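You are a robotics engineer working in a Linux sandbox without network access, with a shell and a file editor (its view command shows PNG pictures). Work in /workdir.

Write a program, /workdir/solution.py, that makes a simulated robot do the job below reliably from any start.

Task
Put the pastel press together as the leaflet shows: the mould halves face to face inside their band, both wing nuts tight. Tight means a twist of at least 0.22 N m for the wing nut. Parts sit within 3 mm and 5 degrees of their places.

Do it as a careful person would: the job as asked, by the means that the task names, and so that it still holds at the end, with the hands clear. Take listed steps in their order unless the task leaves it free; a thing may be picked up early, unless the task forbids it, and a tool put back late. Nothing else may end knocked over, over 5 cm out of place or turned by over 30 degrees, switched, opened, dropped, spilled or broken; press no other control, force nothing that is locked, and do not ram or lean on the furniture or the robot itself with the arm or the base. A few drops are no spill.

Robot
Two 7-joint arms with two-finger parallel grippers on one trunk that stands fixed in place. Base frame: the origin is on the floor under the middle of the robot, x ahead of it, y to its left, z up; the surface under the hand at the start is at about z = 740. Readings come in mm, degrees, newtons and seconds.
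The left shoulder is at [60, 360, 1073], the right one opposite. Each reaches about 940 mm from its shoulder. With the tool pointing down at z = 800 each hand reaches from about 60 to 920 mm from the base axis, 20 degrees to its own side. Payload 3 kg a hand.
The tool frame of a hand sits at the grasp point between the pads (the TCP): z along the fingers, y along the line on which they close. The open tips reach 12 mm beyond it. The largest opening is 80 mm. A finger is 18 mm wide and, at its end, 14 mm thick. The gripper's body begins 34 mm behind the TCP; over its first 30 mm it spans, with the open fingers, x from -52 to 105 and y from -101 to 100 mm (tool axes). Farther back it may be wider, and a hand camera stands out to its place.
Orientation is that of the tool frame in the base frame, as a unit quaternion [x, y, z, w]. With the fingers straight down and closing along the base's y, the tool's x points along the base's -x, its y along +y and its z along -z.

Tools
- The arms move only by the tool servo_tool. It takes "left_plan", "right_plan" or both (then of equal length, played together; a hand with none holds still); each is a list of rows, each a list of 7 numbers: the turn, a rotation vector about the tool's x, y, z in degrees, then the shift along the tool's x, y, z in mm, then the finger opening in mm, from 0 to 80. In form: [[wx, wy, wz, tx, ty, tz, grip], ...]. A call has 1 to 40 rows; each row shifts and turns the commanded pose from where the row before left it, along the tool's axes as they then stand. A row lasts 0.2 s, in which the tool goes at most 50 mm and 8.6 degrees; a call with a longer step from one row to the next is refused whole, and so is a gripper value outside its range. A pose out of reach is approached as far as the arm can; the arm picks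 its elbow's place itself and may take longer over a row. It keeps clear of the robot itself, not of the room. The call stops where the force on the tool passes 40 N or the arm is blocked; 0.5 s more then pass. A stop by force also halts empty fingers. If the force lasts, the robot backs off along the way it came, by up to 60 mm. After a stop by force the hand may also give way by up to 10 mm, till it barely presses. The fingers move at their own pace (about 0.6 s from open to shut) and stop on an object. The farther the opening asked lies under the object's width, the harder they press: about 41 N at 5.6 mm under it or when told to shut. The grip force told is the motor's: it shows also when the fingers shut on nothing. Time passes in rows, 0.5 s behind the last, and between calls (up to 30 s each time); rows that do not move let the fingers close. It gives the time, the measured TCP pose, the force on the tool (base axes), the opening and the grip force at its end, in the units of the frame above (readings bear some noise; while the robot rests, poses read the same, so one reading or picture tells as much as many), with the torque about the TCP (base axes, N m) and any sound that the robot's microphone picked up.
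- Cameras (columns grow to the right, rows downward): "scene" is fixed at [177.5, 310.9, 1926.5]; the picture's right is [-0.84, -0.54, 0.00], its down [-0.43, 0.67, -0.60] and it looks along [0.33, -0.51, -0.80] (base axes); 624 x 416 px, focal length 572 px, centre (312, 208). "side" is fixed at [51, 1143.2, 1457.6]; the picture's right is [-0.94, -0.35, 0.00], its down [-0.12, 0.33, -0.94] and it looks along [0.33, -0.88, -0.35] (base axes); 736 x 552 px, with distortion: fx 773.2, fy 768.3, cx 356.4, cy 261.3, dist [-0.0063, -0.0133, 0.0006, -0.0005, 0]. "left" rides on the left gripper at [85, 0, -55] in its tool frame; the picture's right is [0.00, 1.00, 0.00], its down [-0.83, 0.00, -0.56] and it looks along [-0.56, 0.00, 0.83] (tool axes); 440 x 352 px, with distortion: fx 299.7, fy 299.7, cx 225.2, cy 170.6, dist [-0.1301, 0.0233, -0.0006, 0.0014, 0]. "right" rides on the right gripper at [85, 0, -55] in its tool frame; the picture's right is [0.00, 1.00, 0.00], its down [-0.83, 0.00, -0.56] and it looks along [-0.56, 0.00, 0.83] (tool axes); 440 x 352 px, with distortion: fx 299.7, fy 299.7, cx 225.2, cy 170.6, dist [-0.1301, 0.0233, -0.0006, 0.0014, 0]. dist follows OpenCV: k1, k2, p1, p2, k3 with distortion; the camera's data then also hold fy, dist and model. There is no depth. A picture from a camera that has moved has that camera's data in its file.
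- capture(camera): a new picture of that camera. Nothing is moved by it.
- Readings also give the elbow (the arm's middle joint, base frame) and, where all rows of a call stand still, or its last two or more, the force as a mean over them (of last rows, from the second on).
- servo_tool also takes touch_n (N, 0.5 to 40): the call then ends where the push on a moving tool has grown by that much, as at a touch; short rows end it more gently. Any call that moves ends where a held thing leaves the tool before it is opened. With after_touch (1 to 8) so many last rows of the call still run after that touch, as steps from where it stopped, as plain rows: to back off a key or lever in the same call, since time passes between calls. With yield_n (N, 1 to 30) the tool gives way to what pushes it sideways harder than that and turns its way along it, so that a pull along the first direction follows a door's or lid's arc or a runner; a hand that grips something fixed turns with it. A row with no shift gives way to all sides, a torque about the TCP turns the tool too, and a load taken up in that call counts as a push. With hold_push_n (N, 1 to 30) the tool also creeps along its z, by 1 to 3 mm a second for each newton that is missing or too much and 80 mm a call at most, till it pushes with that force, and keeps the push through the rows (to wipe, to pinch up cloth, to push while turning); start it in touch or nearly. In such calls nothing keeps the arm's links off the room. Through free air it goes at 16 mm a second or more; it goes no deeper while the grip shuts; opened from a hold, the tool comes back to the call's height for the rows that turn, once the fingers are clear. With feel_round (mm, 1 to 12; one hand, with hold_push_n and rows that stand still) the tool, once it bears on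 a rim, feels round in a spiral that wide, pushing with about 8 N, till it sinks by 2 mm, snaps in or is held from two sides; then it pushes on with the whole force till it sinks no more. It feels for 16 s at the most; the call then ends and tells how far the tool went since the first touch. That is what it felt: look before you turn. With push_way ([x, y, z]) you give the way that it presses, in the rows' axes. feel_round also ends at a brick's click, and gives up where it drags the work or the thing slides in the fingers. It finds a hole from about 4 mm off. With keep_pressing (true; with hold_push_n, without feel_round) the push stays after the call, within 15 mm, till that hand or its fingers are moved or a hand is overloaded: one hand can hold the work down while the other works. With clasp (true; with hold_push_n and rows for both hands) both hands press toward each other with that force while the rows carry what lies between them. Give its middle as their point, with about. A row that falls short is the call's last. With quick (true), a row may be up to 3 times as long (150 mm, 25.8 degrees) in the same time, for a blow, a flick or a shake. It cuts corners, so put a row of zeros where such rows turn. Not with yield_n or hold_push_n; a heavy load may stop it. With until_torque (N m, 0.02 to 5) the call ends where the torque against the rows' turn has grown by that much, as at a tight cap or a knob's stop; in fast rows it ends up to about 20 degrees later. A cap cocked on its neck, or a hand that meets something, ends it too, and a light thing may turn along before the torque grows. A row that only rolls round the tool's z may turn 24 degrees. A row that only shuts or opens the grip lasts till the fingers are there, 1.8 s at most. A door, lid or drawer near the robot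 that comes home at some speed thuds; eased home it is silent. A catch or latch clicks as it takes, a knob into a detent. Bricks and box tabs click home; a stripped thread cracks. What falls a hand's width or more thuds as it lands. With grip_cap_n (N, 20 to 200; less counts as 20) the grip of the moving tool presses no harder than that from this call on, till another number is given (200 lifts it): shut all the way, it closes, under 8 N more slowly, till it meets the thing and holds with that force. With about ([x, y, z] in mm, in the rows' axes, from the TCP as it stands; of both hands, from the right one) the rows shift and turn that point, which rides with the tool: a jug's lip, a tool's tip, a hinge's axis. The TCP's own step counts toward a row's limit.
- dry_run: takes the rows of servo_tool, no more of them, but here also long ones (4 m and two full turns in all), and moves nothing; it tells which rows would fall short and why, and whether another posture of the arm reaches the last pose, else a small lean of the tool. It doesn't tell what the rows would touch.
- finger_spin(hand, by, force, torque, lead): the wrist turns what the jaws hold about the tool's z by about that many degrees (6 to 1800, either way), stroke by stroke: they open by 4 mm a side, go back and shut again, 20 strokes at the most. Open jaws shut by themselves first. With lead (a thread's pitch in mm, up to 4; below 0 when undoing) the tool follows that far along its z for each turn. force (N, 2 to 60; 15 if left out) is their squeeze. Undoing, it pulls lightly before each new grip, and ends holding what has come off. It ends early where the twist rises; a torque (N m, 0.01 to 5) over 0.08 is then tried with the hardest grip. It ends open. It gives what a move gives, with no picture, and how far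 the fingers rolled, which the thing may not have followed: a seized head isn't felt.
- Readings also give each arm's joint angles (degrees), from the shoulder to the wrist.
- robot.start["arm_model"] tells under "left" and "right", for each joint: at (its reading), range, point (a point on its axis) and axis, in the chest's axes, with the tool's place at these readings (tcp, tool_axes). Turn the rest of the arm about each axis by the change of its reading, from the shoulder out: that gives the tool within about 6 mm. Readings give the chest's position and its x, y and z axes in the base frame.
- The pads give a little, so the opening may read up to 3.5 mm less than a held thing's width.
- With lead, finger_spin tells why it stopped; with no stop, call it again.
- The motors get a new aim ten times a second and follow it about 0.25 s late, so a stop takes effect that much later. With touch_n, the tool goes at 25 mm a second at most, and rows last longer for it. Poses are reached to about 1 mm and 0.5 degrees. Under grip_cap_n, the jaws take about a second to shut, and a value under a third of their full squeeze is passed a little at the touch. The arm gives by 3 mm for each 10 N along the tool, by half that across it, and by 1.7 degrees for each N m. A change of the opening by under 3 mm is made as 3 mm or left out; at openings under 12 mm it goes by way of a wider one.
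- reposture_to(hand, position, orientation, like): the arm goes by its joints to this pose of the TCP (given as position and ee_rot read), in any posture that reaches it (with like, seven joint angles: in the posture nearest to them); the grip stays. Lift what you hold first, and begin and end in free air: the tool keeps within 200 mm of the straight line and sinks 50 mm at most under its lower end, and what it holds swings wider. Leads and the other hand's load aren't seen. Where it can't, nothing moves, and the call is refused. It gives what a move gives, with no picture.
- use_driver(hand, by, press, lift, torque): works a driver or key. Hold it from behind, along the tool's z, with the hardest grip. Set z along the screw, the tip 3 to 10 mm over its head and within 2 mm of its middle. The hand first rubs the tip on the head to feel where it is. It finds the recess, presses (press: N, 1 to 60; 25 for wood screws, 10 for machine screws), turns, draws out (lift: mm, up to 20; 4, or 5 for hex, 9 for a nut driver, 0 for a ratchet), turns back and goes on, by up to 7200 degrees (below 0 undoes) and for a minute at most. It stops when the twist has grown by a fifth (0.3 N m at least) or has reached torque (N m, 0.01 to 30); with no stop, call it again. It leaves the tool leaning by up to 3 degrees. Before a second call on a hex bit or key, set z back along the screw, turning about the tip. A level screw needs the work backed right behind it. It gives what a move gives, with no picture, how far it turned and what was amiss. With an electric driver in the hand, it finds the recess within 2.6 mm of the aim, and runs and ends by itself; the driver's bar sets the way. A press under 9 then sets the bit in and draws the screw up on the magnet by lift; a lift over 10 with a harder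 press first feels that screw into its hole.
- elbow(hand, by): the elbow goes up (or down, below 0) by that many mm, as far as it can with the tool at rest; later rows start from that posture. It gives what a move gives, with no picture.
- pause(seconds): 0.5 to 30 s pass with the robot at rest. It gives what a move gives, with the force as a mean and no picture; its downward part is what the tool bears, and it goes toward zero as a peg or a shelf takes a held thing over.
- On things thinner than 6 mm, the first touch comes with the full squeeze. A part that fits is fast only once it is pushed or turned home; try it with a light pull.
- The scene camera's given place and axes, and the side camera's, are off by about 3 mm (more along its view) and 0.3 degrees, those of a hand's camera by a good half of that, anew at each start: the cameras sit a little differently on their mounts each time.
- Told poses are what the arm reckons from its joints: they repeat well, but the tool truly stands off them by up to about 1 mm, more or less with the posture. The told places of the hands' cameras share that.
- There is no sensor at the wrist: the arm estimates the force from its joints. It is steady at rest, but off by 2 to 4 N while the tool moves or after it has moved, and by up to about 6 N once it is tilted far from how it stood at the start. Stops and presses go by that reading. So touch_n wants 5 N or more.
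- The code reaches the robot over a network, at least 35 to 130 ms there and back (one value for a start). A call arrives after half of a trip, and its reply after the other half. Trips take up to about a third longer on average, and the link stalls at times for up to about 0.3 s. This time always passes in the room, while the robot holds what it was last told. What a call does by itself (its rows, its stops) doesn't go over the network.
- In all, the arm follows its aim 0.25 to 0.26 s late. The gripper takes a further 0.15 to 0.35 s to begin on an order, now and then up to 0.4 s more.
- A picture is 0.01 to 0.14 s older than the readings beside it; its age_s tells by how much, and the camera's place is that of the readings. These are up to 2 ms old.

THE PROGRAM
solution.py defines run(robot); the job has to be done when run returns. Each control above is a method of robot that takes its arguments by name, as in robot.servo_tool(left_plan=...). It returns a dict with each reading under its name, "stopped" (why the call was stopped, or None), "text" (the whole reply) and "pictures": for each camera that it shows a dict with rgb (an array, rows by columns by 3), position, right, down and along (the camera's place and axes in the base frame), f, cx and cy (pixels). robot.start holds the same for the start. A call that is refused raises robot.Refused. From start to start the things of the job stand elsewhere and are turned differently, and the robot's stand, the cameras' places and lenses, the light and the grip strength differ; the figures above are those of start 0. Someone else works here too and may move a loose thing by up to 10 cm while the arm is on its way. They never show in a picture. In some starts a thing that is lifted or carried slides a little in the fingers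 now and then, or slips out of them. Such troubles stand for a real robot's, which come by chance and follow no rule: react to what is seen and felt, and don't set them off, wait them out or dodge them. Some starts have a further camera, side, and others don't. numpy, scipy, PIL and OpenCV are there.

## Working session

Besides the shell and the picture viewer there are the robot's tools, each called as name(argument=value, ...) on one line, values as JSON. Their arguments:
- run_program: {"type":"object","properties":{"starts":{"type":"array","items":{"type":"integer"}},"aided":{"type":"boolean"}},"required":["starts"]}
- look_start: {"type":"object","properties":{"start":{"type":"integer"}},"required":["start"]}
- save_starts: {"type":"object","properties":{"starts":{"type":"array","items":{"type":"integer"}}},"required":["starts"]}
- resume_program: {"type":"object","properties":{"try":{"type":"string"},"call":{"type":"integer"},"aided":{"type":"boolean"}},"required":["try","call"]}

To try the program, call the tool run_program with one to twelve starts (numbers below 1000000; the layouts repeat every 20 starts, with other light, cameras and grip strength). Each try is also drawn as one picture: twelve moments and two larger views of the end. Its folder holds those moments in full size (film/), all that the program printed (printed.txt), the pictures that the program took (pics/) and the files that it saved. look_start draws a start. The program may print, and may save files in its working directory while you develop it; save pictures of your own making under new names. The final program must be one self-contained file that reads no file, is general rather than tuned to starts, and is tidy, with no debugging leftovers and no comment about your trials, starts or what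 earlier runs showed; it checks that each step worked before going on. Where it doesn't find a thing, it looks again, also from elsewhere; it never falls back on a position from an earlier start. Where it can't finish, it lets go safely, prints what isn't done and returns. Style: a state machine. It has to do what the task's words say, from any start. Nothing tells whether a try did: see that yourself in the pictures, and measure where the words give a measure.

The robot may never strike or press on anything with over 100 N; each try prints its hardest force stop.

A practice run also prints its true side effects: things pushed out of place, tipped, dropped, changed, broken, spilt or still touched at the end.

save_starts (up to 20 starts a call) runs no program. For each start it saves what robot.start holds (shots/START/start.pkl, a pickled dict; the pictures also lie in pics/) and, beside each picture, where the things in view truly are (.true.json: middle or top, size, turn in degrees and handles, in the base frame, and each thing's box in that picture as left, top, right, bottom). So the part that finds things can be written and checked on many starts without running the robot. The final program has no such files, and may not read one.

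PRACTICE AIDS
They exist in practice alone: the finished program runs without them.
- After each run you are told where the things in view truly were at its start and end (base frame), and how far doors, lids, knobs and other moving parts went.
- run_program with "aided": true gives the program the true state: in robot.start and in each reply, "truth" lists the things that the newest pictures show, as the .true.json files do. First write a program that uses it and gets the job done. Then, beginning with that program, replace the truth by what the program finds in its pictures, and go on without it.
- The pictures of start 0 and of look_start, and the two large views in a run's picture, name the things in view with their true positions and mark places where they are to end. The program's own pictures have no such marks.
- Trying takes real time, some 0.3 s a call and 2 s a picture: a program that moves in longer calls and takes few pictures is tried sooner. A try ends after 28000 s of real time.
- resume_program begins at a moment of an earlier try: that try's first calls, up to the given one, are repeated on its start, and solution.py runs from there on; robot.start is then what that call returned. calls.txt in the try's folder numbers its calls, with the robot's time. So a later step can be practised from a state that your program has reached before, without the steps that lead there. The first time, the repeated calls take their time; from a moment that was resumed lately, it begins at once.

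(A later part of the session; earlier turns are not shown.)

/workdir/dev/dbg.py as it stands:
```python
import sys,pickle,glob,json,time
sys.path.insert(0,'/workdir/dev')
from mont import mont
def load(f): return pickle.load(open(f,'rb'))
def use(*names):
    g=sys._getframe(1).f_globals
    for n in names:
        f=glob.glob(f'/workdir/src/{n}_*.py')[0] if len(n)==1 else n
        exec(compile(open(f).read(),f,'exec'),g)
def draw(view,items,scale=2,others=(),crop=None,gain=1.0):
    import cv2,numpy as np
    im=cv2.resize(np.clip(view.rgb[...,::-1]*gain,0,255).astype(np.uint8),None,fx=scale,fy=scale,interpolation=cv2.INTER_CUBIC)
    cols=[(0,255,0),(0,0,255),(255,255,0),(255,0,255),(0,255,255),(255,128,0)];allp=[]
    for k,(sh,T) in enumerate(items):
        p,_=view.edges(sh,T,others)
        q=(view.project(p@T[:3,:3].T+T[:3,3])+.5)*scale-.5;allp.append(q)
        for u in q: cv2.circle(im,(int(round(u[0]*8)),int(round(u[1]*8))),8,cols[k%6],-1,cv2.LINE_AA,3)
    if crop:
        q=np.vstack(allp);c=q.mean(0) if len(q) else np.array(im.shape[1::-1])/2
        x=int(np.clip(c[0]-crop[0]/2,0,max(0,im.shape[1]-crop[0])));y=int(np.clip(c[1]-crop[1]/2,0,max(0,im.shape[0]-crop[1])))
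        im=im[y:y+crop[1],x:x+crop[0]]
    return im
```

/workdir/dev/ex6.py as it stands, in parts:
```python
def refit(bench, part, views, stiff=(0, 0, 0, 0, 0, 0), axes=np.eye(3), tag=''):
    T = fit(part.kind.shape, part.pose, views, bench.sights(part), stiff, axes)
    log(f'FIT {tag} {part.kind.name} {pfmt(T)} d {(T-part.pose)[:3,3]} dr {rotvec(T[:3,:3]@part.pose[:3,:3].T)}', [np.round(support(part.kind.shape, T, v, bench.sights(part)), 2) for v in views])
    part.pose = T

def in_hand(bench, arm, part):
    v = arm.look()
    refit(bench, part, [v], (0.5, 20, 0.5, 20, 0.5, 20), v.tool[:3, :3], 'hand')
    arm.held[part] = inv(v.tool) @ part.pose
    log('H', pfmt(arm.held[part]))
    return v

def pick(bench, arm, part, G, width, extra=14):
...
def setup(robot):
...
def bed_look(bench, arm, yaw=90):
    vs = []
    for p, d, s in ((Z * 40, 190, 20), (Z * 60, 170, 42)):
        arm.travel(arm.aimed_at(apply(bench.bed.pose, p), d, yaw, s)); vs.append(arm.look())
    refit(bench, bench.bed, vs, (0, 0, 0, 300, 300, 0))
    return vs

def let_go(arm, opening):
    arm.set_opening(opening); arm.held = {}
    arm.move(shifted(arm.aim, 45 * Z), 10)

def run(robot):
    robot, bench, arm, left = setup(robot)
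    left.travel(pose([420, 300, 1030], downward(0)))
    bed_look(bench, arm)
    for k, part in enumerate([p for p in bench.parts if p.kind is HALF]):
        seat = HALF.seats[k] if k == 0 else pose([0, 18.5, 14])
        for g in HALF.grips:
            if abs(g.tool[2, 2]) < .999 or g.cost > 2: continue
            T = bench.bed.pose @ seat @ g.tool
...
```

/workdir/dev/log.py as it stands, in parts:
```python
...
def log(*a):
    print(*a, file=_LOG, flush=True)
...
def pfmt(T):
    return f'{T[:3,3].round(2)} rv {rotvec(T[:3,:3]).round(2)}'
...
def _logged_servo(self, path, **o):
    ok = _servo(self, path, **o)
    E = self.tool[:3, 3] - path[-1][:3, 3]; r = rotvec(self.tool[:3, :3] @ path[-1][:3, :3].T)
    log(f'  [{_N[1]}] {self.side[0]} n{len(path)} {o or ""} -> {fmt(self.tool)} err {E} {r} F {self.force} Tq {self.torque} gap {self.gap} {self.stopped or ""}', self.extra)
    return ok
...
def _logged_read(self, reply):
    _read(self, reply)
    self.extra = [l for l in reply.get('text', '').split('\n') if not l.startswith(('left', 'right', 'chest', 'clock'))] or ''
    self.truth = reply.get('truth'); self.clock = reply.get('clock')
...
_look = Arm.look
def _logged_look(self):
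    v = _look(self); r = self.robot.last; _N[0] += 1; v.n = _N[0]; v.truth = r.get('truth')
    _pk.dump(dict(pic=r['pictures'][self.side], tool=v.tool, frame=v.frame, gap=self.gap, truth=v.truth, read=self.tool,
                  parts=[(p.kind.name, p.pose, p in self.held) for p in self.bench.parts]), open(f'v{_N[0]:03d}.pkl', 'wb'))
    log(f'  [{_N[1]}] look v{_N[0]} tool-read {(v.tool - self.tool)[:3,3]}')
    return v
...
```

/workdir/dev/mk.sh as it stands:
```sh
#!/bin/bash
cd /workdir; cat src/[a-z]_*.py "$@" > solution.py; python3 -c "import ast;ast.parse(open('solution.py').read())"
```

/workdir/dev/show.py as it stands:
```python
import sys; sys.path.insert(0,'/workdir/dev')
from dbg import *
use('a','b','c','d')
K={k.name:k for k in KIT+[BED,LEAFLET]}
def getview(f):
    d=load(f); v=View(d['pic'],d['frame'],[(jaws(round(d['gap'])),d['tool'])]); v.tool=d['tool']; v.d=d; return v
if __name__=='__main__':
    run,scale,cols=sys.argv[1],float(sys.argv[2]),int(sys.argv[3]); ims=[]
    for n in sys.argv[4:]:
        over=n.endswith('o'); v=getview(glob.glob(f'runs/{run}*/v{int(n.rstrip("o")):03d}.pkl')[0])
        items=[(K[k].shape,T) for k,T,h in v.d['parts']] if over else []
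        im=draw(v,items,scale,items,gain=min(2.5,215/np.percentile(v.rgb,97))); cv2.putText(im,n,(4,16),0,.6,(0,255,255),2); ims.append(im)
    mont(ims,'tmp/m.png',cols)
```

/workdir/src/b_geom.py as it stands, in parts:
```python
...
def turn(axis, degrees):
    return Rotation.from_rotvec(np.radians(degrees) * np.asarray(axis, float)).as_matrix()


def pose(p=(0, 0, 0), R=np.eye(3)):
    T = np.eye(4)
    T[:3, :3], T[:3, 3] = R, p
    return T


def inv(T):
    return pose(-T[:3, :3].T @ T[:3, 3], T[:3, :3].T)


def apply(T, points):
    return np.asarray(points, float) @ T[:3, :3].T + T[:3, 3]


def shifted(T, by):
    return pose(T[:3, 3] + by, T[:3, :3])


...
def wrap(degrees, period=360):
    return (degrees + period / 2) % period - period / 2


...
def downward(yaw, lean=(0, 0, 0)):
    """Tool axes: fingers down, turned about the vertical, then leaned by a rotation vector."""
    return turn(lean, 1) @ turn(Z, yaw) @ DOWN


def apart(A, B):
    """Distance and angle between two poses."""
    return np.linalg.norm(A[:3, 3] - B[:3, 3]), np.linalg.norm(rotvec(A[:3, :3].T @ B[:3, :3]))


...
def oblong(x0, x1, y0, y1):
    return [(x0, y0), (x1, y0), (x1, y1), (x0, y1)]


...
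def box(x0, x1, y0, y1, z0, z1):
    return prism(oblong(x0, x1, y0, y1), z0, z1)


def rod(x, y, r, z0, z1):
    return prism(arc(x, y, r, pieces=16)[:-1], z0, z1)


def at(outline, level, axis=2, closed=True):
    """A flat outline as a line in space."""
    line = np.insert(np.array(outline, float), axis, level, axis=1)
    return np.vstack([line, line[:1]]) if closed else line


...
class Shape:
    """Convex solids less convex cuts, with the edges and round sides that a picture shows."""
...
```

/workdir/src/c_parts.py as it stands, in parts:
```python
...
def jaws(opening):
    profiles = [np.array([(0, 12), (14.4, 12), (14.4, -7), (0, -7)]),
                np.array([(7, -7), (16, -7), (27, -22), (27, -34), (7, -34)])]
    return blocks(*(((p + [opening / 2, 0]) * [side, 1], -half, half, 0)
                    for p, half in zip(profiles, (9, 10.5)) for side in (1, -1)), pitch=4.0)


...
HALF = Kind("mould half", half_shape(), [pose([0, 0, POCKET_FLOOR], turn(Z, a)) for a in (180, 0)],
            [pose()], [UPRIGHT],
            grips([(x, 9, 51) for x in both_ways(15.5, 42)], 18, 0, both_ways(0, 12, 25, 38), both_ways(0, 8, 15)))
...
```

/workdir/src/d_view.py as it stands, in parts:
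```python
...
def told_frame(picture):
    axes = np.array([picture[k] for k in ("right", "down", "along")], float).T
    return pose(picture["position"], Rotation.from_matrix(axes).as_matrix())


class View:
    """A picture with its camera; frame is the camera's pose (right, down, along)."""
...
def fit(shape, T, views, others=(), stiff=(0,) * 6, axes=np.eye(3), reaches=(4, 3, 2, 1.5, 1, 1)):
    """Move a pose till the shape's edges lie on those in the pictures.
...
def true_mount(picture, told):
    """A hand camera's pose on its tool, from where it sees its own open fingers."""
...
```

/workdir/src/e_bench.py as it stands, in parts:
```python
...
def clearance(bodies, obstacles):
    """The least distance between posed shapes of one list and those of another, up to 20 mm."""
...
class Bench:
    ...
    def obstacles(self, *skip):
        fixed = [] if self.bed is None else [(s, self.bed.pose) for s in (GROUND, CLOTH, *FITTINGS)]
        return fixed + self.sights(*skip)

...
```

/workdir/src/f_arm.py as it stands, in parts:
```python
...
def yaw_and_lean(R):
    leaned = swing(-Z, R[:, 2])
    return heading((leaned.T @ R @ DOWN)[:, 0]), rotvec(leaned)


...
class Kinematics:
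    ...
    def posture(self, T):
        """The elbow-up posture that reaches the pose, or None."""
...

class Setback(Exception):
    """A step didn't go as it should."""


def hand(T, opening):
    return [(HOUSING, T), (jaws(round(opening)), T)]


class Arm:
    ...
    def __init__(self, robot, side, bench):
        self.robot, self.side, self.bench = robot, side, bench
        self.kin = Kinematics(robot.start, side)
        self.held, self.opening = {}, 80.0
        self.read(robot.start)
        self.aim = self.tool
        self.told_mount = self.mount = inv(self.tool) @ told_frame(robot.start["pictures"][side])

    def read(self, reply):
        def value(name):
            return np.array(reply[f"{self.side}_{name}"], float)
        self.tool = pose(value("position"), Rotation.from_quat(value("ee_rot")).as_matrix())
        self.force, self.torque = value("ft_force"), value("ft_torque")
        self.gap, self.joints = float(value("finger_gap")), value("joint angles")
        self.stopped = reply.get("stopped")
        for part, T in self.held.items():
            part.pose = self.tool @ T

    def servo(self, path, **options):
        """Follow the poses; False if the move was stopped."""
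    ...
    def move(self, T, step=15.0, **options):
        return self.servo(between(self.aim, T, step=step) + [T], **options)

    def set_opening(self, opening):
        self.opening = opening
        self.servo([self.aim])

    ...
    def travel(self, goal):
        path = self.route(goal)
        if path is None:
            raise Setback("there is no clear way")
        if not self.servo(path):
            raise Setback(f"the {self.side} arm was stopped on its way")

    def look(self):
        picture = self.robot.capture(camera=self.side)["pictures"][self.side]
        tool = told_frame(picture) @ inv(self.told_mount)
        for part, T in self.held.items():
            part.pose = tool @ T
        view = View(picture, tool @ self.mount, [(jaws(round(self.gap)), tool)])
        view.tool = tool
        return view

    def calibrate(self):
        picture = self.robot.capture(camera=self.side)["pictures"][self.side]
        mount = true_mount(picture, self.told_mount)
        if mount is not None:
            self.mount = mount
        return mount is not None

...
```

View /workdir/tmp/m.png

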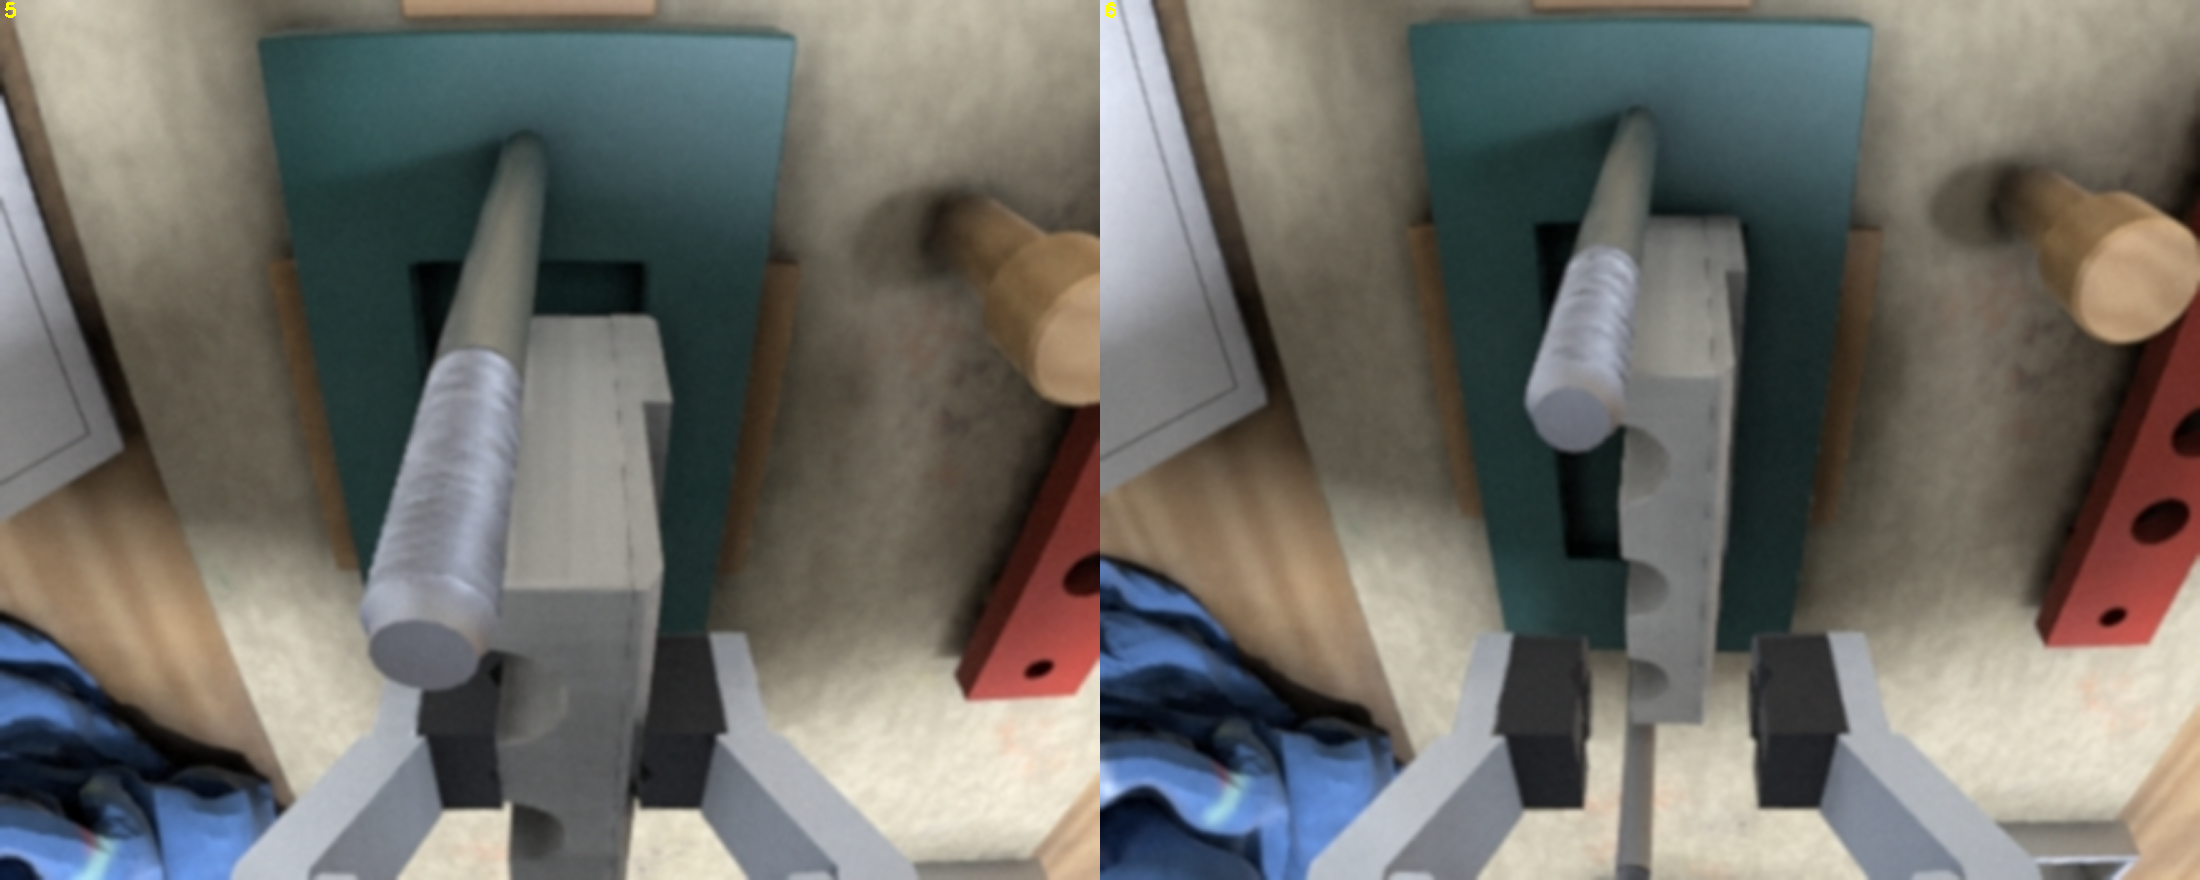

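```bash
cd /workdir && cat > tmp/v2.py <<'E'
import sys; sys.path.insert(0,'/workdir/dev')
from show import *
np.set_printoptions(precision=2,suppress=True,linewidth=170)
Ms=[]
F=[f for f in sorted(glob.glob('runs/00[78]_*')) if '109' not in f]
for f in F:
    for n in 's0 s1 s2 s3 s4 s5 s6 s7 b0 b1 b2'.split():
        d=load(f'{f}/{n}.pkl'); Ms.append(inv(d['read'])@told_frame(d['pic']))
m=Rotation.from_matrix(np.array(Ms)[:,:3,:3]).mean().as_matrix(); print(m*100,np.degrees(np.arctan2(-m[0,2],m[2,2])))
a=np.arctan2(-m[0,2],m[2,2]); c,s=np.cos(a),np.sin(a)
NOM=pose([85,0,-55],np.array([[0,-c,-s],[1,0,0],[0,-s,c]]))
bed=Shape([box(-90,90,-45,45,0,14),rod(-70,0,4,14,122),rod(70,0,4,14,122)],[box(-50,50,-23,23,8,15)],[at(oblong(-90,90,-45,45),14),at(oblong(-50,50,-23,23),14)])
R={'cam':[],'read':[],'flip':[]};B=[]
for f in F:
    D={n:load(f'{f}/{n}.pkl') for n in 's3 s7 b0 b1 b2'.split()}
    mount=true_mount(D['s3']['pic'],NOM)
    t=[t for t in D['b0']['truth'] if t['name']=='press bed'][0]; T0=pose([*t['centre'][:2],751],turn(Z,-90)); out=[];b=[]
    for n,d in D.items():
        tool=told_frame(d['pic'])@inv(NOM)
        T=fit(bed,T0,[View(d['pic'],tool@mount)],stiff=[0,0,0,1e4,1e4,0],reaches=(4,3,2,1.5,1,1,1,1)); out.append((T-T0)[:3,3]); b.append((d['read']-tool)[:3,3])
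    out=np.array(out);b=np.array(b); R['cam'].append(out); R['read'].append(out+b); R['flip'].append(out-b); B.append(b)
    print(f[-3:],b.ravel())
for k,v in R.items():
    v=np.array(v); print(k,'mean',v.mean((0,1)),'rms',np.sqrt((v**2).mean((0,1))),'within',(v-v.mean(1,keepdims=True)).std((0,1)), 'pm90 mean rms',np.sqrt((v[:,3:].mean(1)**2).mean(0)))
E
python3 tmp/v2.py
```

```text
[[  0.03 -82.67 -56.27]
 [100.     0.02   0.03]
 [ -0.02 -56.27  82.67]] 34.24028544452206
t14 [-0.57 -0.04  1.22 -0.44  0.02  0.85 -0.63  0.39  1.15 -0.53 -0.17  0.95 -0.84 -0.3   1.  ]
rt3 [-0.33  0.54  0.78 -0.07  0.8   0.84 -0.14  0.29  0.79 -0.09  0.5   1.1  -0.39  0.56  1.25]
100 [-0.36  1.1   1.15 -0.32  0.65  1.41 -0.54  1.17  1.39 -0.48  1.03  0.89 -0.18  0.75  1.08]
101 [0.59 0.35 0.67 0.78 0.03 0.86 0.5  0.52 0.95 0.32 0.49 1.23 0.31 0.55 0.94]
102 [ 0.25 -0.96  0.74  0.39 -0.69  0.89  0.44 -0.84  1.06  0.43 -0.56  1.01  0.07 -0.7   1.26]
105 [-0.16 -0.42  0.68 -0.22 -0.35  1.13  0.05 -0.28  0.98 -0.07 -0.28  1.13 -0.16 -0.44  1.21]
108 [-0.16 -0.68  0.9  -0.17  0.13  0.9  -0.26 -0.58  1.21 -0.22 -0.15  1.17 -0.31 -0.63  0.99]
111 [-0.76  0.56  0.81 -0.56  0.15  1.28 -0.92  0.06  1.03 -0.69  0.18  0.72 -0.72  0.2   1.09]
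112 [-0.24 -0.84  0.92 -0.18 -0.36  1.09 -0.11 -0.65  1.03 -0.2  -0.72  0.26 -0.17 -0.61  1.31]
113 [ 1.5   0.13  1.57  1.16  0.49  0.95  1.1   0.64  1.59  0.88  0.57  1.51  0.69 -0.08  1.37]
115 [ 0.36  0.93  0.87 -0.03  0.32  1.08 -0.21  0.99  0.99  0.08  0.71  0.97  0.16  0.67  0.7 ]
117 [ 0.57 -0.63  1.23  0.6  -0.51  0.97  0.46 -0.45  1.04  0.54 -0.76  1.76  0.36 -0.52  0.88]
118 [-0.25  0.14  1.07 -0.33  0.33  0.76 -0.26  0.59  1.02 -0.35  0.55  1.11 -0.23  0.53  1.05]
cam mean [-0.19 -0.11 -1.15] rms [0.89 1.01 1.43] within [0.48 0.49 0.52] pm90 mean rms [0.65 0.91 1.58]
read mean [-0.21 -0.04 -0.11] rms [0.78 0.95 0.81] within [0.46 0.48 0.5 ] pm90 mean rms [0.52 0.86 0.68]
flip mean [-0.18 -0.17 -2.19] rms [1.21 1.34 2.4 ] within [0.54 0.56 0.61] pm90 mean rms [0.97 1.23 2.63]
```

```bash
cd /workdir && python3 - <<'E'
s=open('src/f_arm.py').read()
s=s.replace('''        self.told_mount = self.mount = inv(self.tool) @ told_frame(robot.start["pictures"][side])
''','''        self.mount = MOUNT
        self.offset = (self.tool - told_frame(robot.start["pictures"][side]) @ inv(MOUNT))[:3, 3]
''').replace('''        tool = told_frame(picture) @ inv(self.told_mount)
        for part, T in self.held.items():
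            part.pose = tool @ T
        view = View(picture, tool @ self.mount, [(jaws(round(self.gap)), tool)])
        view.tool = tool
        return view
''','''        self.place(shifted(told_frame(picture) @ inv(MOUNT), self.offset))
        return View(picture, self.tool @ self.mount, [(jaws(round(self.gap)), self.tool)])
''').replace("true_mount(picture, self.told_mount)","true_mount(picture, MOUNT)").replace('''        self.tool = pose(value("position"), Rotation.from_quat(value("ee_rot")).as_matrix())
''','''        self.place(pose(value("position"), Rotation.from_quat(value("ee_rot")).as_matrix()))
''').replace('''        for part, T in self.held.items():
            part.pose = self.tool @ T

''','''
    def place(self, tool):
        self.tool = tool
        for part, T in self.held.items():
            part.pose = tool @ T

''').replace('''    def set_opening(''','''    def settle(self, T):
        """Work the last fraction of a millimetre out of the joints' friction."""
        for _ in range(4):
            miss = (self.tool - T)[:2, 3]
            if np.linalg.norm(miss) < 0.22 and apart(self.tool, T)[1] < 0.17:
                break
            self.aim = self.tool
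            self.servo([T, T])
        self.aim = T

    def set_opening(''').replace('''class Setback(''','''MOUNT = pose([85, 0, -55], turn(Y, -34.24) @ turn(Z, 90))


class Setback(''')
open('src/f_arm.py','w').write(s)
s=open('dev/log.py').read()
s=s.replace("v = _look(self); r =","read = self.tool; v = _look(self); v.tool = self.tool; r =").replace("read=self.tool","read=read").replace("(v.tool - self.tool)","(v.tool - read)").replace('{self.stopped or ""}','')
s=s.replace("self.extra = [l for","self.extra = [l[:260] for")
s+='''
def save_state(bench, arm, name):
    _pk.dump(dict(parts=[(p.kind.name, p.pose, p.seat, arm.held.get(p)) for p in bench.parts], mount=arm.mount, offset=arm.offset, opening=arm.opening), open(f'state_{name}.pkl', 'wb')); log('STATE', name, 'call', _N[1])
'''
open('dev/log.py','w').write(s)
s=open('dev/ex6.py').read()
s=s[:s.index('def run(robot)')]
s=s.replace("refit(bench, bench.bed, vs, (0, 0, 0, 300, 300, 0))","refit(bench, bench.bed, vs, (0, 0, 0, 3000, 3000, 0))")
s+='''
def rel(bench, part): log('REL', part.kind.name, pfmt(inv(bench.bed.pose) @ part.pose))

def choose(bench, arm, part, seat, release=5, yaws=(90, -90)):
    best = None
    for tw, tw2 in itertools.product(part.kind.twins, repeat=2):
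        if (part.pose @ tw)[2, 2] < .9 or tw2[2, 2] < 0: continue
        for g in part.kind.grips:
            if abs(g.tool[2, 2]) < .999 or (best and g.cost >= best[0]): continue
            T = bench.bed.pose @ seat @ tw2 @ g.tool
            if min(abs(wrap(yaw_and_lean(T[:3, :3])[0] - y)) for y in yaws) > 5: continue
            P = part.pose @ tw @ g.tool
            if arm.kin.posture(P) is None or arm.kin.posture(T) is None: continue
            if clearance(hand(T, g.width + release), bench.obstacles(part)) > .5 and clearance(hand(P, g.width + 14), bench.obstacles(part)) > 1:
                best = g.cost, g, tw, tw2
    part.pose = part.pose @ best[2]
    return best[1], seat @ best[3]

def insert(bench, arm, part, seat, entry, touch=6):
    def goal(h): return shifted(bench.bed.pose @ seat @ inv(arm.held[part]), h * Z)
    arm.travel(goal(entry + 8))
    v = in_hand(bench, arm, part)
    refit(bench, bench.bed, [v], (2, 2, 20, 3000, 3000, 20))
    arm.move(goal(entry + 3), 10); arm.settle(goal(entry + 3)); rel(bench, part)
    v = in_hand(bench, arm, part); rel(bench, part)
    arm.move(goal(-4), 3, touch_n=touch); rel(bench, part)
    left = (arm.tool - goal(0))[2, 3]
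    if left > 2.5:
        arm.look()
        arm.servo([arm.aim] * 3, hold_push_n=8, feel_round=3); rel(bench, part)
        arm.look()
        arm.move(shifted(arm.aim, -Z * ((arm.tool - goal(0))[2, 3] + 4)), 3, touch_n=8); rel(bench, part)

def run(robot):
    robot, bench, arm, left = setup(robot)
    left.travel(pose([420, 300, 1030], downward(0)))
    bed_look(bench, arm)
    def of(kind): return [p for p in bench.parts if p.kind is kind]
    for k, part in enumerate(of(HALF)):
        g, seat = choose(bench, arm, part, HALF.seats[k] if k == 0 else pose([0, 18.5, 14]))
        pick(bench, arm, part, g.tool, 18)
        insert(bench, arm, part, seat, 6 if k == 0 else 0)
        let_go(arm, 23)
        v = arm.look(); refit(bench, part, [v]); rel(bench, part)
    save_state(bench, arm, 'squeeze')
    R = arm.aim[:3, :3]; x = apply(inv(bench.bed.pose), arm.aim[:3, 3])[0]
    def at_(y, z): return pose(apply(bench.bed.pose, [x, y, z]), R)
    arm.opening = 72
    arm.move(at_(9, 110)); arm.move(at_(9, 52), 6, touch_n=8)
    for gap in (58, 52, 46, 40, 36):
        arm.opening = gap; arm.servo([at_((gap - 36) / 2, 52)] * 3); arm.look()
    arm.set_opening(0); arm.look()
    arm.set_opening(42); arm.look()
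    arm.set_opening(0)
    let_go(arm, 50); arm.look()
    save_state(bench, arm, 'halves')
'''
open('dev/ex6.py','w').write(s)
E
python3 -c "
import sys; sys.path.insert(0,'dev')
from dbg import *
use('a','b','c','d','e','f'); print(MOUNT.round(3))"; dev/mk.sh dev/log.py dev/ex6.py
```

```text
[[  0.     -0.827  -0.563  85.   ]
 [  1.      0.      0.      0.   ]
 [  0.     -0.563   0.827 -55.   ]
 [  0.      0.      0.      1.   ]]
```

run_program(starts=[0], aided=true)

```text
start 0: the program ran to its end; ended at 96 s after 65 calls; force stops 0; side effects: none; picture: runs/010_start0/film.png
truly, at the start (base frame, mm): mould half middle [743.0, -75.0, 781.0], turned 90.0 degrees; mould half middle [715.0, 11.0, 781.0], turned -16.0 degrees; steel mould band middle [564.0, -45.0, 760.0], turned 175.0 degrees; red plunger guide middle [588.0, -300.0, 764.0], turned -90.0 degrees; beech plunger middle [643.0, -353.0, 776.0], turned -161.0 degrees; beech plunger middle [617.0, -661.0, 776.0], turned 65.0 degrees; beech plunger middle [615.0, -560.0, 776.0], turned 37.0 degrees; black press bar middle [683.0, -555.0, 758.0], turned -90.0 degrees; wing nut middle [575.0, -453.0, 760.0], turned -179.0 degrees; wing nut middle [737.0, -664.0, 760.0], turned 19.0 degrees; press board middle [673.0, -300.0, 752.0], turned -90.0 degrees; press bed middle [733.0, -300.0, 812.0], turned -90.0 degrees
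truly, at the end (base frame, mm): mould half middle [722.0, -300.0, 789.0], turned 90.0 degrees; mould half middle [744.0, -300.0, 789.0], turned -90.0 degrees; steel mould band middle [564.0, -45.0, 760.0], turned 175.0 degrees; red plunger guide middle [588.0, -300.0, 764.0], turned -90.0 degrees; beech plunger middle [643.0, -353.0, 776.0], turned -161.0 degrees; beech plunger middle [617.0, -661.0, 776.0], turned 65.0 degrees; beech plunger middle [615.0, -560.0, 776.0], turned 37.0 degrees; black press bar middle [683.0, -555.0, 758.0], turned -90.0 degrees; wing nut middle [578.0, -453.0, 760.0], turned -179.0 degrees; wing nut middle [739.0, -663.0, 760.0], turned 19.0 degrees; press bed middle [733.0, -300.0, 812.0], turned -90.0 degrees; press board middle [673.0, -300.0, 752.0], turned -90.0 degrees; blue painting t-shirt middle [953.0, -122.0, 784.0], its own corners (two of the hem, then the upper outer ends) [[1047.0, -114.0, 744.0], [943.0, -140.0, 742.0], [1034.0, 7.0, 752.0], [1022.0, -182.0, 741.0]], the middle of its top edge [843.0, -90.0, 745.0], 12% lying open; press leaflet middle [941.0, -500.0, 873.0], turned -90.0 degrees
```

```bash
cd /workdir && cut -c1-250 runs/010_start0/log.txt | grep -v "look v" | sed 's/ Tq \[[^]]*\]//; s/  */ /g'; ls runs/010_start0/ | tr '\n' ' '; python3 dev/show.py 010 1 4 7o 11o 12o 13 14 15 16 17 18 19 20 21
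```

```text
cal True [ 86.1 -0.89 -55.88]
 [3] l n20 -> [ 421.2 300.2 1030.3] yaw 0.11 lean [0. 0.] err [1.2 0.2 0.3] [0. 0. 0.11] F [ 1.1 0.9 -0.8] gap 80.1 
 [4] r n21 -> [ 731.5 -287.8 901.9] yaw 90.00 lean [-7.95 -0.16] err [-0.61 -0.3 -0.32] [ 0.05 -0.16 0.01] F [ 0.7 0. -1.8] gap 80.1 
 [6] r n8 -> [ 732.1 -317. 904.3] yaw 90.00 lean [13.89 -0.24] err [-0.01 -0.31 0.35] [-0.11 -0.24 -0.03] F [ 2.5 2.2 -1.2] gap 80.1 
FIT bed [ 733.07 -298.89 751.19] rv [ 0.01 -0.01 -89.77] d [0.07 1.11 0.19] dr [-0. -0.01 0.23] [array([ 0.8, 325. ]), array([ 0.8, 359. ])]
 [8] r n15 -> [745. -90.4 850.4] yaw 89.84 lean [-0.16 0. ] err [0. 0.1 0.4] [-0.16 0. -0.16] F [ 1.8 1.2 -1. ] gap 32.5 
FIT mould half [753.74 -74.5 751.73] rv [-0.02 -0.17 90.55] d [-0.26 0.5 0.73] dr [ 0.09 -0.12 0.55] [array([ 0.69, 226. ])]
 [10] r n3 -> [744.8 -90.5 830.6] yaw 90.32 lean [-0.08 -0.08] err [ 0.08 -0.29 -0.09] [-0.17 0.04 -0.23] F [ 1.1 2.1 -1.1] gap 32.5 
 [11] r n5 {'touch_n': 8} -> [744.7 -90.7 805.7] yaw 90.32 lean [-0.08 -0.08] err [-0.07 -0.53 0.01] [-0.17 0.04 -0.23] F [ 1.9 -0.1 -0.9] gap 32.5 
 [12] r n1 -> [744.7 -90.7 805.6] yaw 90.49 lean [-0.08 -0.08] err [-0.07 -0.53 -0.09] [-0.17 0.04 -0.06] F [ 2.2 0.6 -0.4] gap 17.7 
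 [13] r n5 -> [744.2 -90.3 840.3] yaw 90.32 lean [-0.08 -0.08] err [-0.57 -0.13 -0.39] [-0.17 0.04 -0.23] F [ 1.2 1.7 -3.7] gap 17.7 
FIT hand mould half [753.08 -74.1 786.18] rv [-0.34 -0.09 90.62] d [ 0.08 1.2 -0.26] dr [-0.12 -0.16 0.1 ] [array([ 0.74, 137. ])]
H [-16.7 -9.09 54.26] rv [ -0.16 -179.88 -0.25]
 [15] r n30 -> [ 722.9 -316.1 826.6] yaw 90.16 lean [-0.08 0.41] err [-1.26 -0.38 -0.84] [-0.2 0.25 0.03] F [ 1.1 3.4 -1.8] gap 17.7 
FIT hand mould half [ 731.6 -299.44 772.63] rv [ 0.06 0.2 90.19] d [ 0.06 -0.1 0.02] dr [-0.04 0.01 -0.1 ] [array([ 0.78, 137. ])]
H [-16.6 -9.15 54.24] rv [ 0.01 -179.84 -0.23]
FIT bed [ 733.16 -299.16 751.75] rv [ 0.01 -0.01 -89.73] d [ 0.09 -0.27 0.56] dr [-0. -0. 0.04] [array([ 0.82, 205. ])]
 [17] r n2 -> [ 723. -316. 822.4] yaw 90.16 lean [-0. 0.32] err [-1.23 -0.04 -0.57] [-0.16 0.18 -0.11] F [ 1.4 2. -2.6] gap 17.7 
 [18] r n2 -> [ 724.3 -316.1 823.1] yaw 90.00 lean [ 0.24 -0.08] err [ 0.07 -0.14 0.13] [ 0.08 -0.22 -0.28] F [ 2.6 -0.1 -3.1] gap 17.7 
 [19] r n2 -> [ 724.4 -316.1 822.7] yaw 90.65 lean [ 0.24 -0.08] err [ 0.17 -0.14 -0.27] [ 0.08 -0.22 0.37] F [ 1.4 0.4 -1.6] gap 17.7 
 [20] r n2 -> [ 724.4 -316.1 823.3] yaw 90.65 lean [-0.08 0.4 ] err [ 0.17 -0.14 0.33] [-0.24 0.26 0.37] F [ 0.9 1.4 -2.6] gap 17.7 
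 [21] r n2 -> [ 724. -315.9 822.6] yaw 89.84 lean [0.65 0.16] err [-0.23 0.06 -0.37] [ 0.49 0.02 -0.44] F [ 1. 2. -1.] gap 17.7 
REL mould half [-0.45 -0.12 16.77] rv [ 0.76 0.03 179.56]
FIT hand mould half [ 732.54 -298.27 768.19] rv [ 0.5 -0.4 89.68] d [-0.1 0.86 -0.56] dr [ 0.1 0.02 -0.16] [array([ 0.69, 137. ])]
H [-17.46 -9.05 54.81] rv [ 0.26 -179.94 -0.2 ]
REL mould half [-0.89 -0.61 16.44] rv [ 0.9 0.12 179.41]
 [23] r n6 {'touch_n': 6} -> [ 724.8 -316. 813.7] yaw 89.68 lean [0.24 0.4 ] err [0.43 0.74 3.14] [ 0.18 0.29 -0.76] F [1.1 1.1 0.4] gap 17.7 ["stopped in row 6 (right hand): the force on the tool changed by as much as was
REL mould half [-0.8 0.4 7.15] rv [ 0.29 0.45 179.24]
 [24] r n1 -> [ 724.8 -316. 813.7] yaw 89.68 lean [0.24 0.4 ] err [0. 0. 0.] [0. 0. 0.] F [ 0.6 1.4 -0.1] gap 22.6 
 [25] r n6 -> [ 724.4 -316.5 858.8] yaw 89.68 lean [0.24 0.4 ] err [-0.4 -0.5 0.1] [0. 0. 0.] F [ 1.1 1.3 -2.6] gap 22.6 
FIT mould half [ 733.79 -300.5 759.98] rv [-0.39 0.18 89.78] d [ 0.23 -2.14 1.07] dr [-0.54 -0.41 0.27] [array([ 0.7, 193. ])]
REL mould half [1.34 0.62 8.22] rv [ -0.56 -0.2 179.51]
 [27] r n27 -> [699.3 12.5 850.4] yaw -15.98 lean [ 0.21 -0.15] err [-0.25 -0.85 0.4 ] [ 0.21 -0.15 0.02] F [ 0.9 0. -0.8] gap 31.7 
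FIT mould half [711.33 1.02 751.51] rv [ -0.1 -0.07 -15.41] d [-0.64 0.59 0.51] dr [-0.11 -0.05 0.59] [array([ 0.75, 226. ])]
 [29] r n3 -> [698.3 13.5 831.5] yaw -15.51 lean [ 0.21 -0.14] err [-0.4 -0.46 1.03] [ 0.32 -0.09 -0.11] F [2.2 1.8 0.1] gap 31.7 
 [30] r n5 {'touch_n': 8} -> [698.2 13.4 806.3] yaw -15.51 lean [ 0.21 -0.14] err [-0.52 -0.51 0.83] [ 0.32 -0.09 -0.11] F [1.7 2. 0.6] gap 31.7 
 [31] r n1 -> [698.2 13.4 806.4] yaw -15.51 lean [ 0.21 -0.14] err [-0.52 -0.51 0.93] [ 0.32 -0.09 -0.11] F [1.7 1.8 0.4] gap 17.7 
 [32] r n5 -> [698.1 13.1 840.9] yaw -15.51 lean [ 0.21 -0.14] err [-0.62 -0.81 0.43] [ 0.32 -0.09 -0.11] F [ 0.6 0.8 -2.6] gap 17.7 
FIT hand mould half [711.3 0.9 786.07] rv [ 0.7 -0.25 -15.48] d [ 0.71 0.12 -0.8 ] dr [ 0.36 -0.19 -0.08] [array([ 0.68, 141. ])]
H [-16.16 -8.7 54.8 ] rv [ -0.12 179.91 -0.62]
 [34] r n33 -> [ 760.1 -283.4 827.9] yaw -89.35 lean [0.32 0.33] err [-0.53 -0.46 -0.62] [ 0.24 -0.06 0.3 ] F [1.6 1.2 0.1] gap 17.7 
FIT hand mould half [ 751.35 -299.31 773.39] rv [ 0.58 0.04 -89.4 ] d [0.14 0.19 0.06] dr [ 0.08 -0.22 0.03] [array([ 0.76, 135. ])]
H [-15.96 -8.56 54.75] rv [ -0.07 179.99 -0.97]
FIT bed [ 733.08 -298.99 751.91] rv [ 0.01 -0.01 -89.73] d [-0.08 0.17 0.16] dr [-0. -0. 0.] [array([ 0.79, 154. ])]
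 [36] r n2 -> [ 760.5 -283. 822.8] yaw -89.35 lean [0.24 0.41] err [-0.13 -0.11 -0.77] [ 0.25 -0.2 0.33] F [ 1.4 0.3 -1.2] gap 17.7 
 [37] r n2 -> [ 760.7 -282.9 824.1] yaw -89.92 lean [-0. 0.81] err [ 0.07 -0.01 0.53] [-0. 0.2 -0.24] F [ 2.5 2. -1.8] gap 17.7 
 [38] r n2 -> [ 760.7 -283. 823.8] yaw -89.92 lean [-0. 0.81] err [ 0.07 -0.11 0.23] [-0. 0.2 -0.24] F [ 2.5 2. -1.9] gap 17.7 
 [39] r n2 -> [ 760.5 -282.5 823.1] yaw -89.35 lean [-0.08 0.08] err [-0.13 0.39 -0.47] [-0.08 -0.52 0.33] F [ 0.6 1.1 -2.2] gap 17.7 
 [40] r n2 -> [ 760.5 -282.6 823.6] yaw -89.92 lean [0.08 0.73] err [-0.13 0.29 0.03] [ 0.08 0.12 -0.24] F [ 1.6 1.9 -1.6] gap 17.7 
REL mould half [-0.41 18.19 17.03] rv [-0.12 0.08 -0.24]
FIT hand mould half [ 751.19 -298.44 769.04] rv [ -0.01 0.15 -89.87] d [ 0.04 -0.06 0.06] dr [-0.12 -0.04 0.02] [array([ 0.76, 134. ])]
H [-16.02 -8.52 54.69] rv [ -0.04 179.87 -1.04]
REL mould half [-0.46 18.11 17.13] rv [-0.11 0.09 -0.14]
 [42] r n4 {'touch_n': 6} -> [ 760.6 -283. 821.3] yaw -89.84 lean [-0. 0.65] err [-0.03 -0.05 4.77] [-0.12 -0. -0.14] F [ 3.2 2.8 -3. ] gap 17.7 ["stopped in row 4 (right hand): the force on the tool changed by as mu
REL mould half [ 0.15 18.43 14.8 ] rv [ 0. -0.12 -0.14]
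 [43] r n1 -> [ 760.6 -283. 821.3] yaw -90.00 lean [0. 0.65] err [0. 0. 0.] [-0. -0. -0.16] F [ 2.8 2.7 -2.6] gap 22.6 
 [44] r n6 -> [ 760.9 -283.3 866. ] yaw -90.00 lean [0. 0.65] err [ 0.3 -0.3 -0.3] [-0. -0. -0.16] F [ 1.4 0.8 -1.8] gap 22.6 
FIT mould half [ 751.49 -298.88 766.66] rv [ 0.18 0.05 -89.87] d [ 0.02 0.15 -0.05] dr [ 0.28 -0.08 0.15] [array([ 0.74, 226. ])]
REL mould half [-0.02 18.41 14.75] rv [ 0.08 0.15 -0.15]
STATE squeeze call 45
 [46] r n3 -> [ 741.9 -283.1 861.8] yaw -90.00 lean [0. 0.65] err [-0.08 -0.01 -0.11] [-0. -0. -0.16] F [ 3.1 1.7 -2.3] gap 72.3 
 [47] r n11 {'touch_n': 8} -> [ 742.3 -283.2 803.8] yaw -90.00 lean [0. 0.65] err [ 0.31 -0.11 -0.11] [-0. -0. -0.16] F [2.1 2.1 0. ] gap 72.3 
 [48] r n3 -> [ 744.4 -282.8 803.9] yaw -90.00 lean [0. 0.65] err [ 0.41 0.28 -0.01] [-0. -0. -0.16] F [ 0. 2.2 -1.4] gap 58.2 
 [50] r n3 -> [ 741.7 -283.3 803.8] yaw -90.00 lean [0. 0.65] err [ 0.71 -0.2 -0.11] [-0. -0. -0.16] F [ 2.4 0.4 -0.4] gap 52.3 
 [52] r n3 -> [ 739. -282.7 803.9] yaw -90.00 lean [0. 0.65] err [ 1.01 0.41 -0.01] [-0. -0. -0.16] F [ 2.4 1.3 -1.5] gap 46.3 
 [54] r n3 -> [ 735.9 -283. 803.8] yaw -90.00 lean [0. 0.65] err [ 0.91 0.12 -0.11] [-0. -0. -0.16] F [2.8 1.1 0.2] gap 40.3 
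 [56] r n3 -> [ 733.7 -282.8 803.5] yaw -90.00 lean [0. 0.65] err [ 0.71 0.33 -0.41] [-0. -0. -0.16] F [ 3.6 1.6 -1.4] gap 36.4 
 [58] r n1 -> [ 733.8 -282.8 803.7] yaw -90.00 lean [0. 0.65] err [ 0.81 0.33 -0.21] [-0. -0. -0.16] F [ 3.2 1.4 -1. ] gap 35.6 
 [60] r n1 -> [ 733.7 -282.8 803.6] yaw -90.00 lean [0. 0.65] err [ 0.71 0.33 -0.31] [-0. -0. -0.16] F [ 2.7 1.4 -1.3] gap 41.6 
 [62] r n1 -> [ 733.8 -282.8 803.7] yaw -90.00 lean [0. 0.65] err [ 0.81 0.33 -0.21] [-0. -0. -0.16] F [ 3. 1.3 -1.2] gap 35.6 
 [63] r n1 -> [ 733.8 -282.8 803.7] yaw -90.00 lean [0. 0.65] err [ 0.81 0.33 -0.21] [-0. -0. -0.16] F [ 2.7 1.4 -1.3] gap 49.7 
 [64] r n6 -> [ 733.5 -282.6 848.5] yaw -90.00 lean [0. 0.65] err [ 0.51 0.53 -0.41] [-0. -0. -0.16] F [ 1.1 1. -2. ] gap 49.7 
STATE halves call 65
calls.txt film film.png log.txt pics printed.txt solution.py state_halves.pkl state_squeeze.pkl v001.pkl v002.pkl v003.pkl v004.pkl v005.pkl v006.pkl v007.pkl v008.pkl v009.pkl v010.pkl v011.pkl v012.pkl v013.pkl v014.pkl v015.pkl v016.pkl v017.pkl v018.pkl v019.pkl v020.pkl Traceback (most recent call last):
  File "/workdir/dev/show.py", line 10, in <module>
    over=n.endswith('o'); v=getview(glob.glob(f'runs/{run}*/v{int(n.rstrip("o")):03d}.pkl')[0])
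                                    ~~~~~~~~~~~~~~~~~~~~~~~~~~~~~~~~~~~~~~~~~~~~~~~~~~~~~~~^^^
IndexError: list index out of range
```

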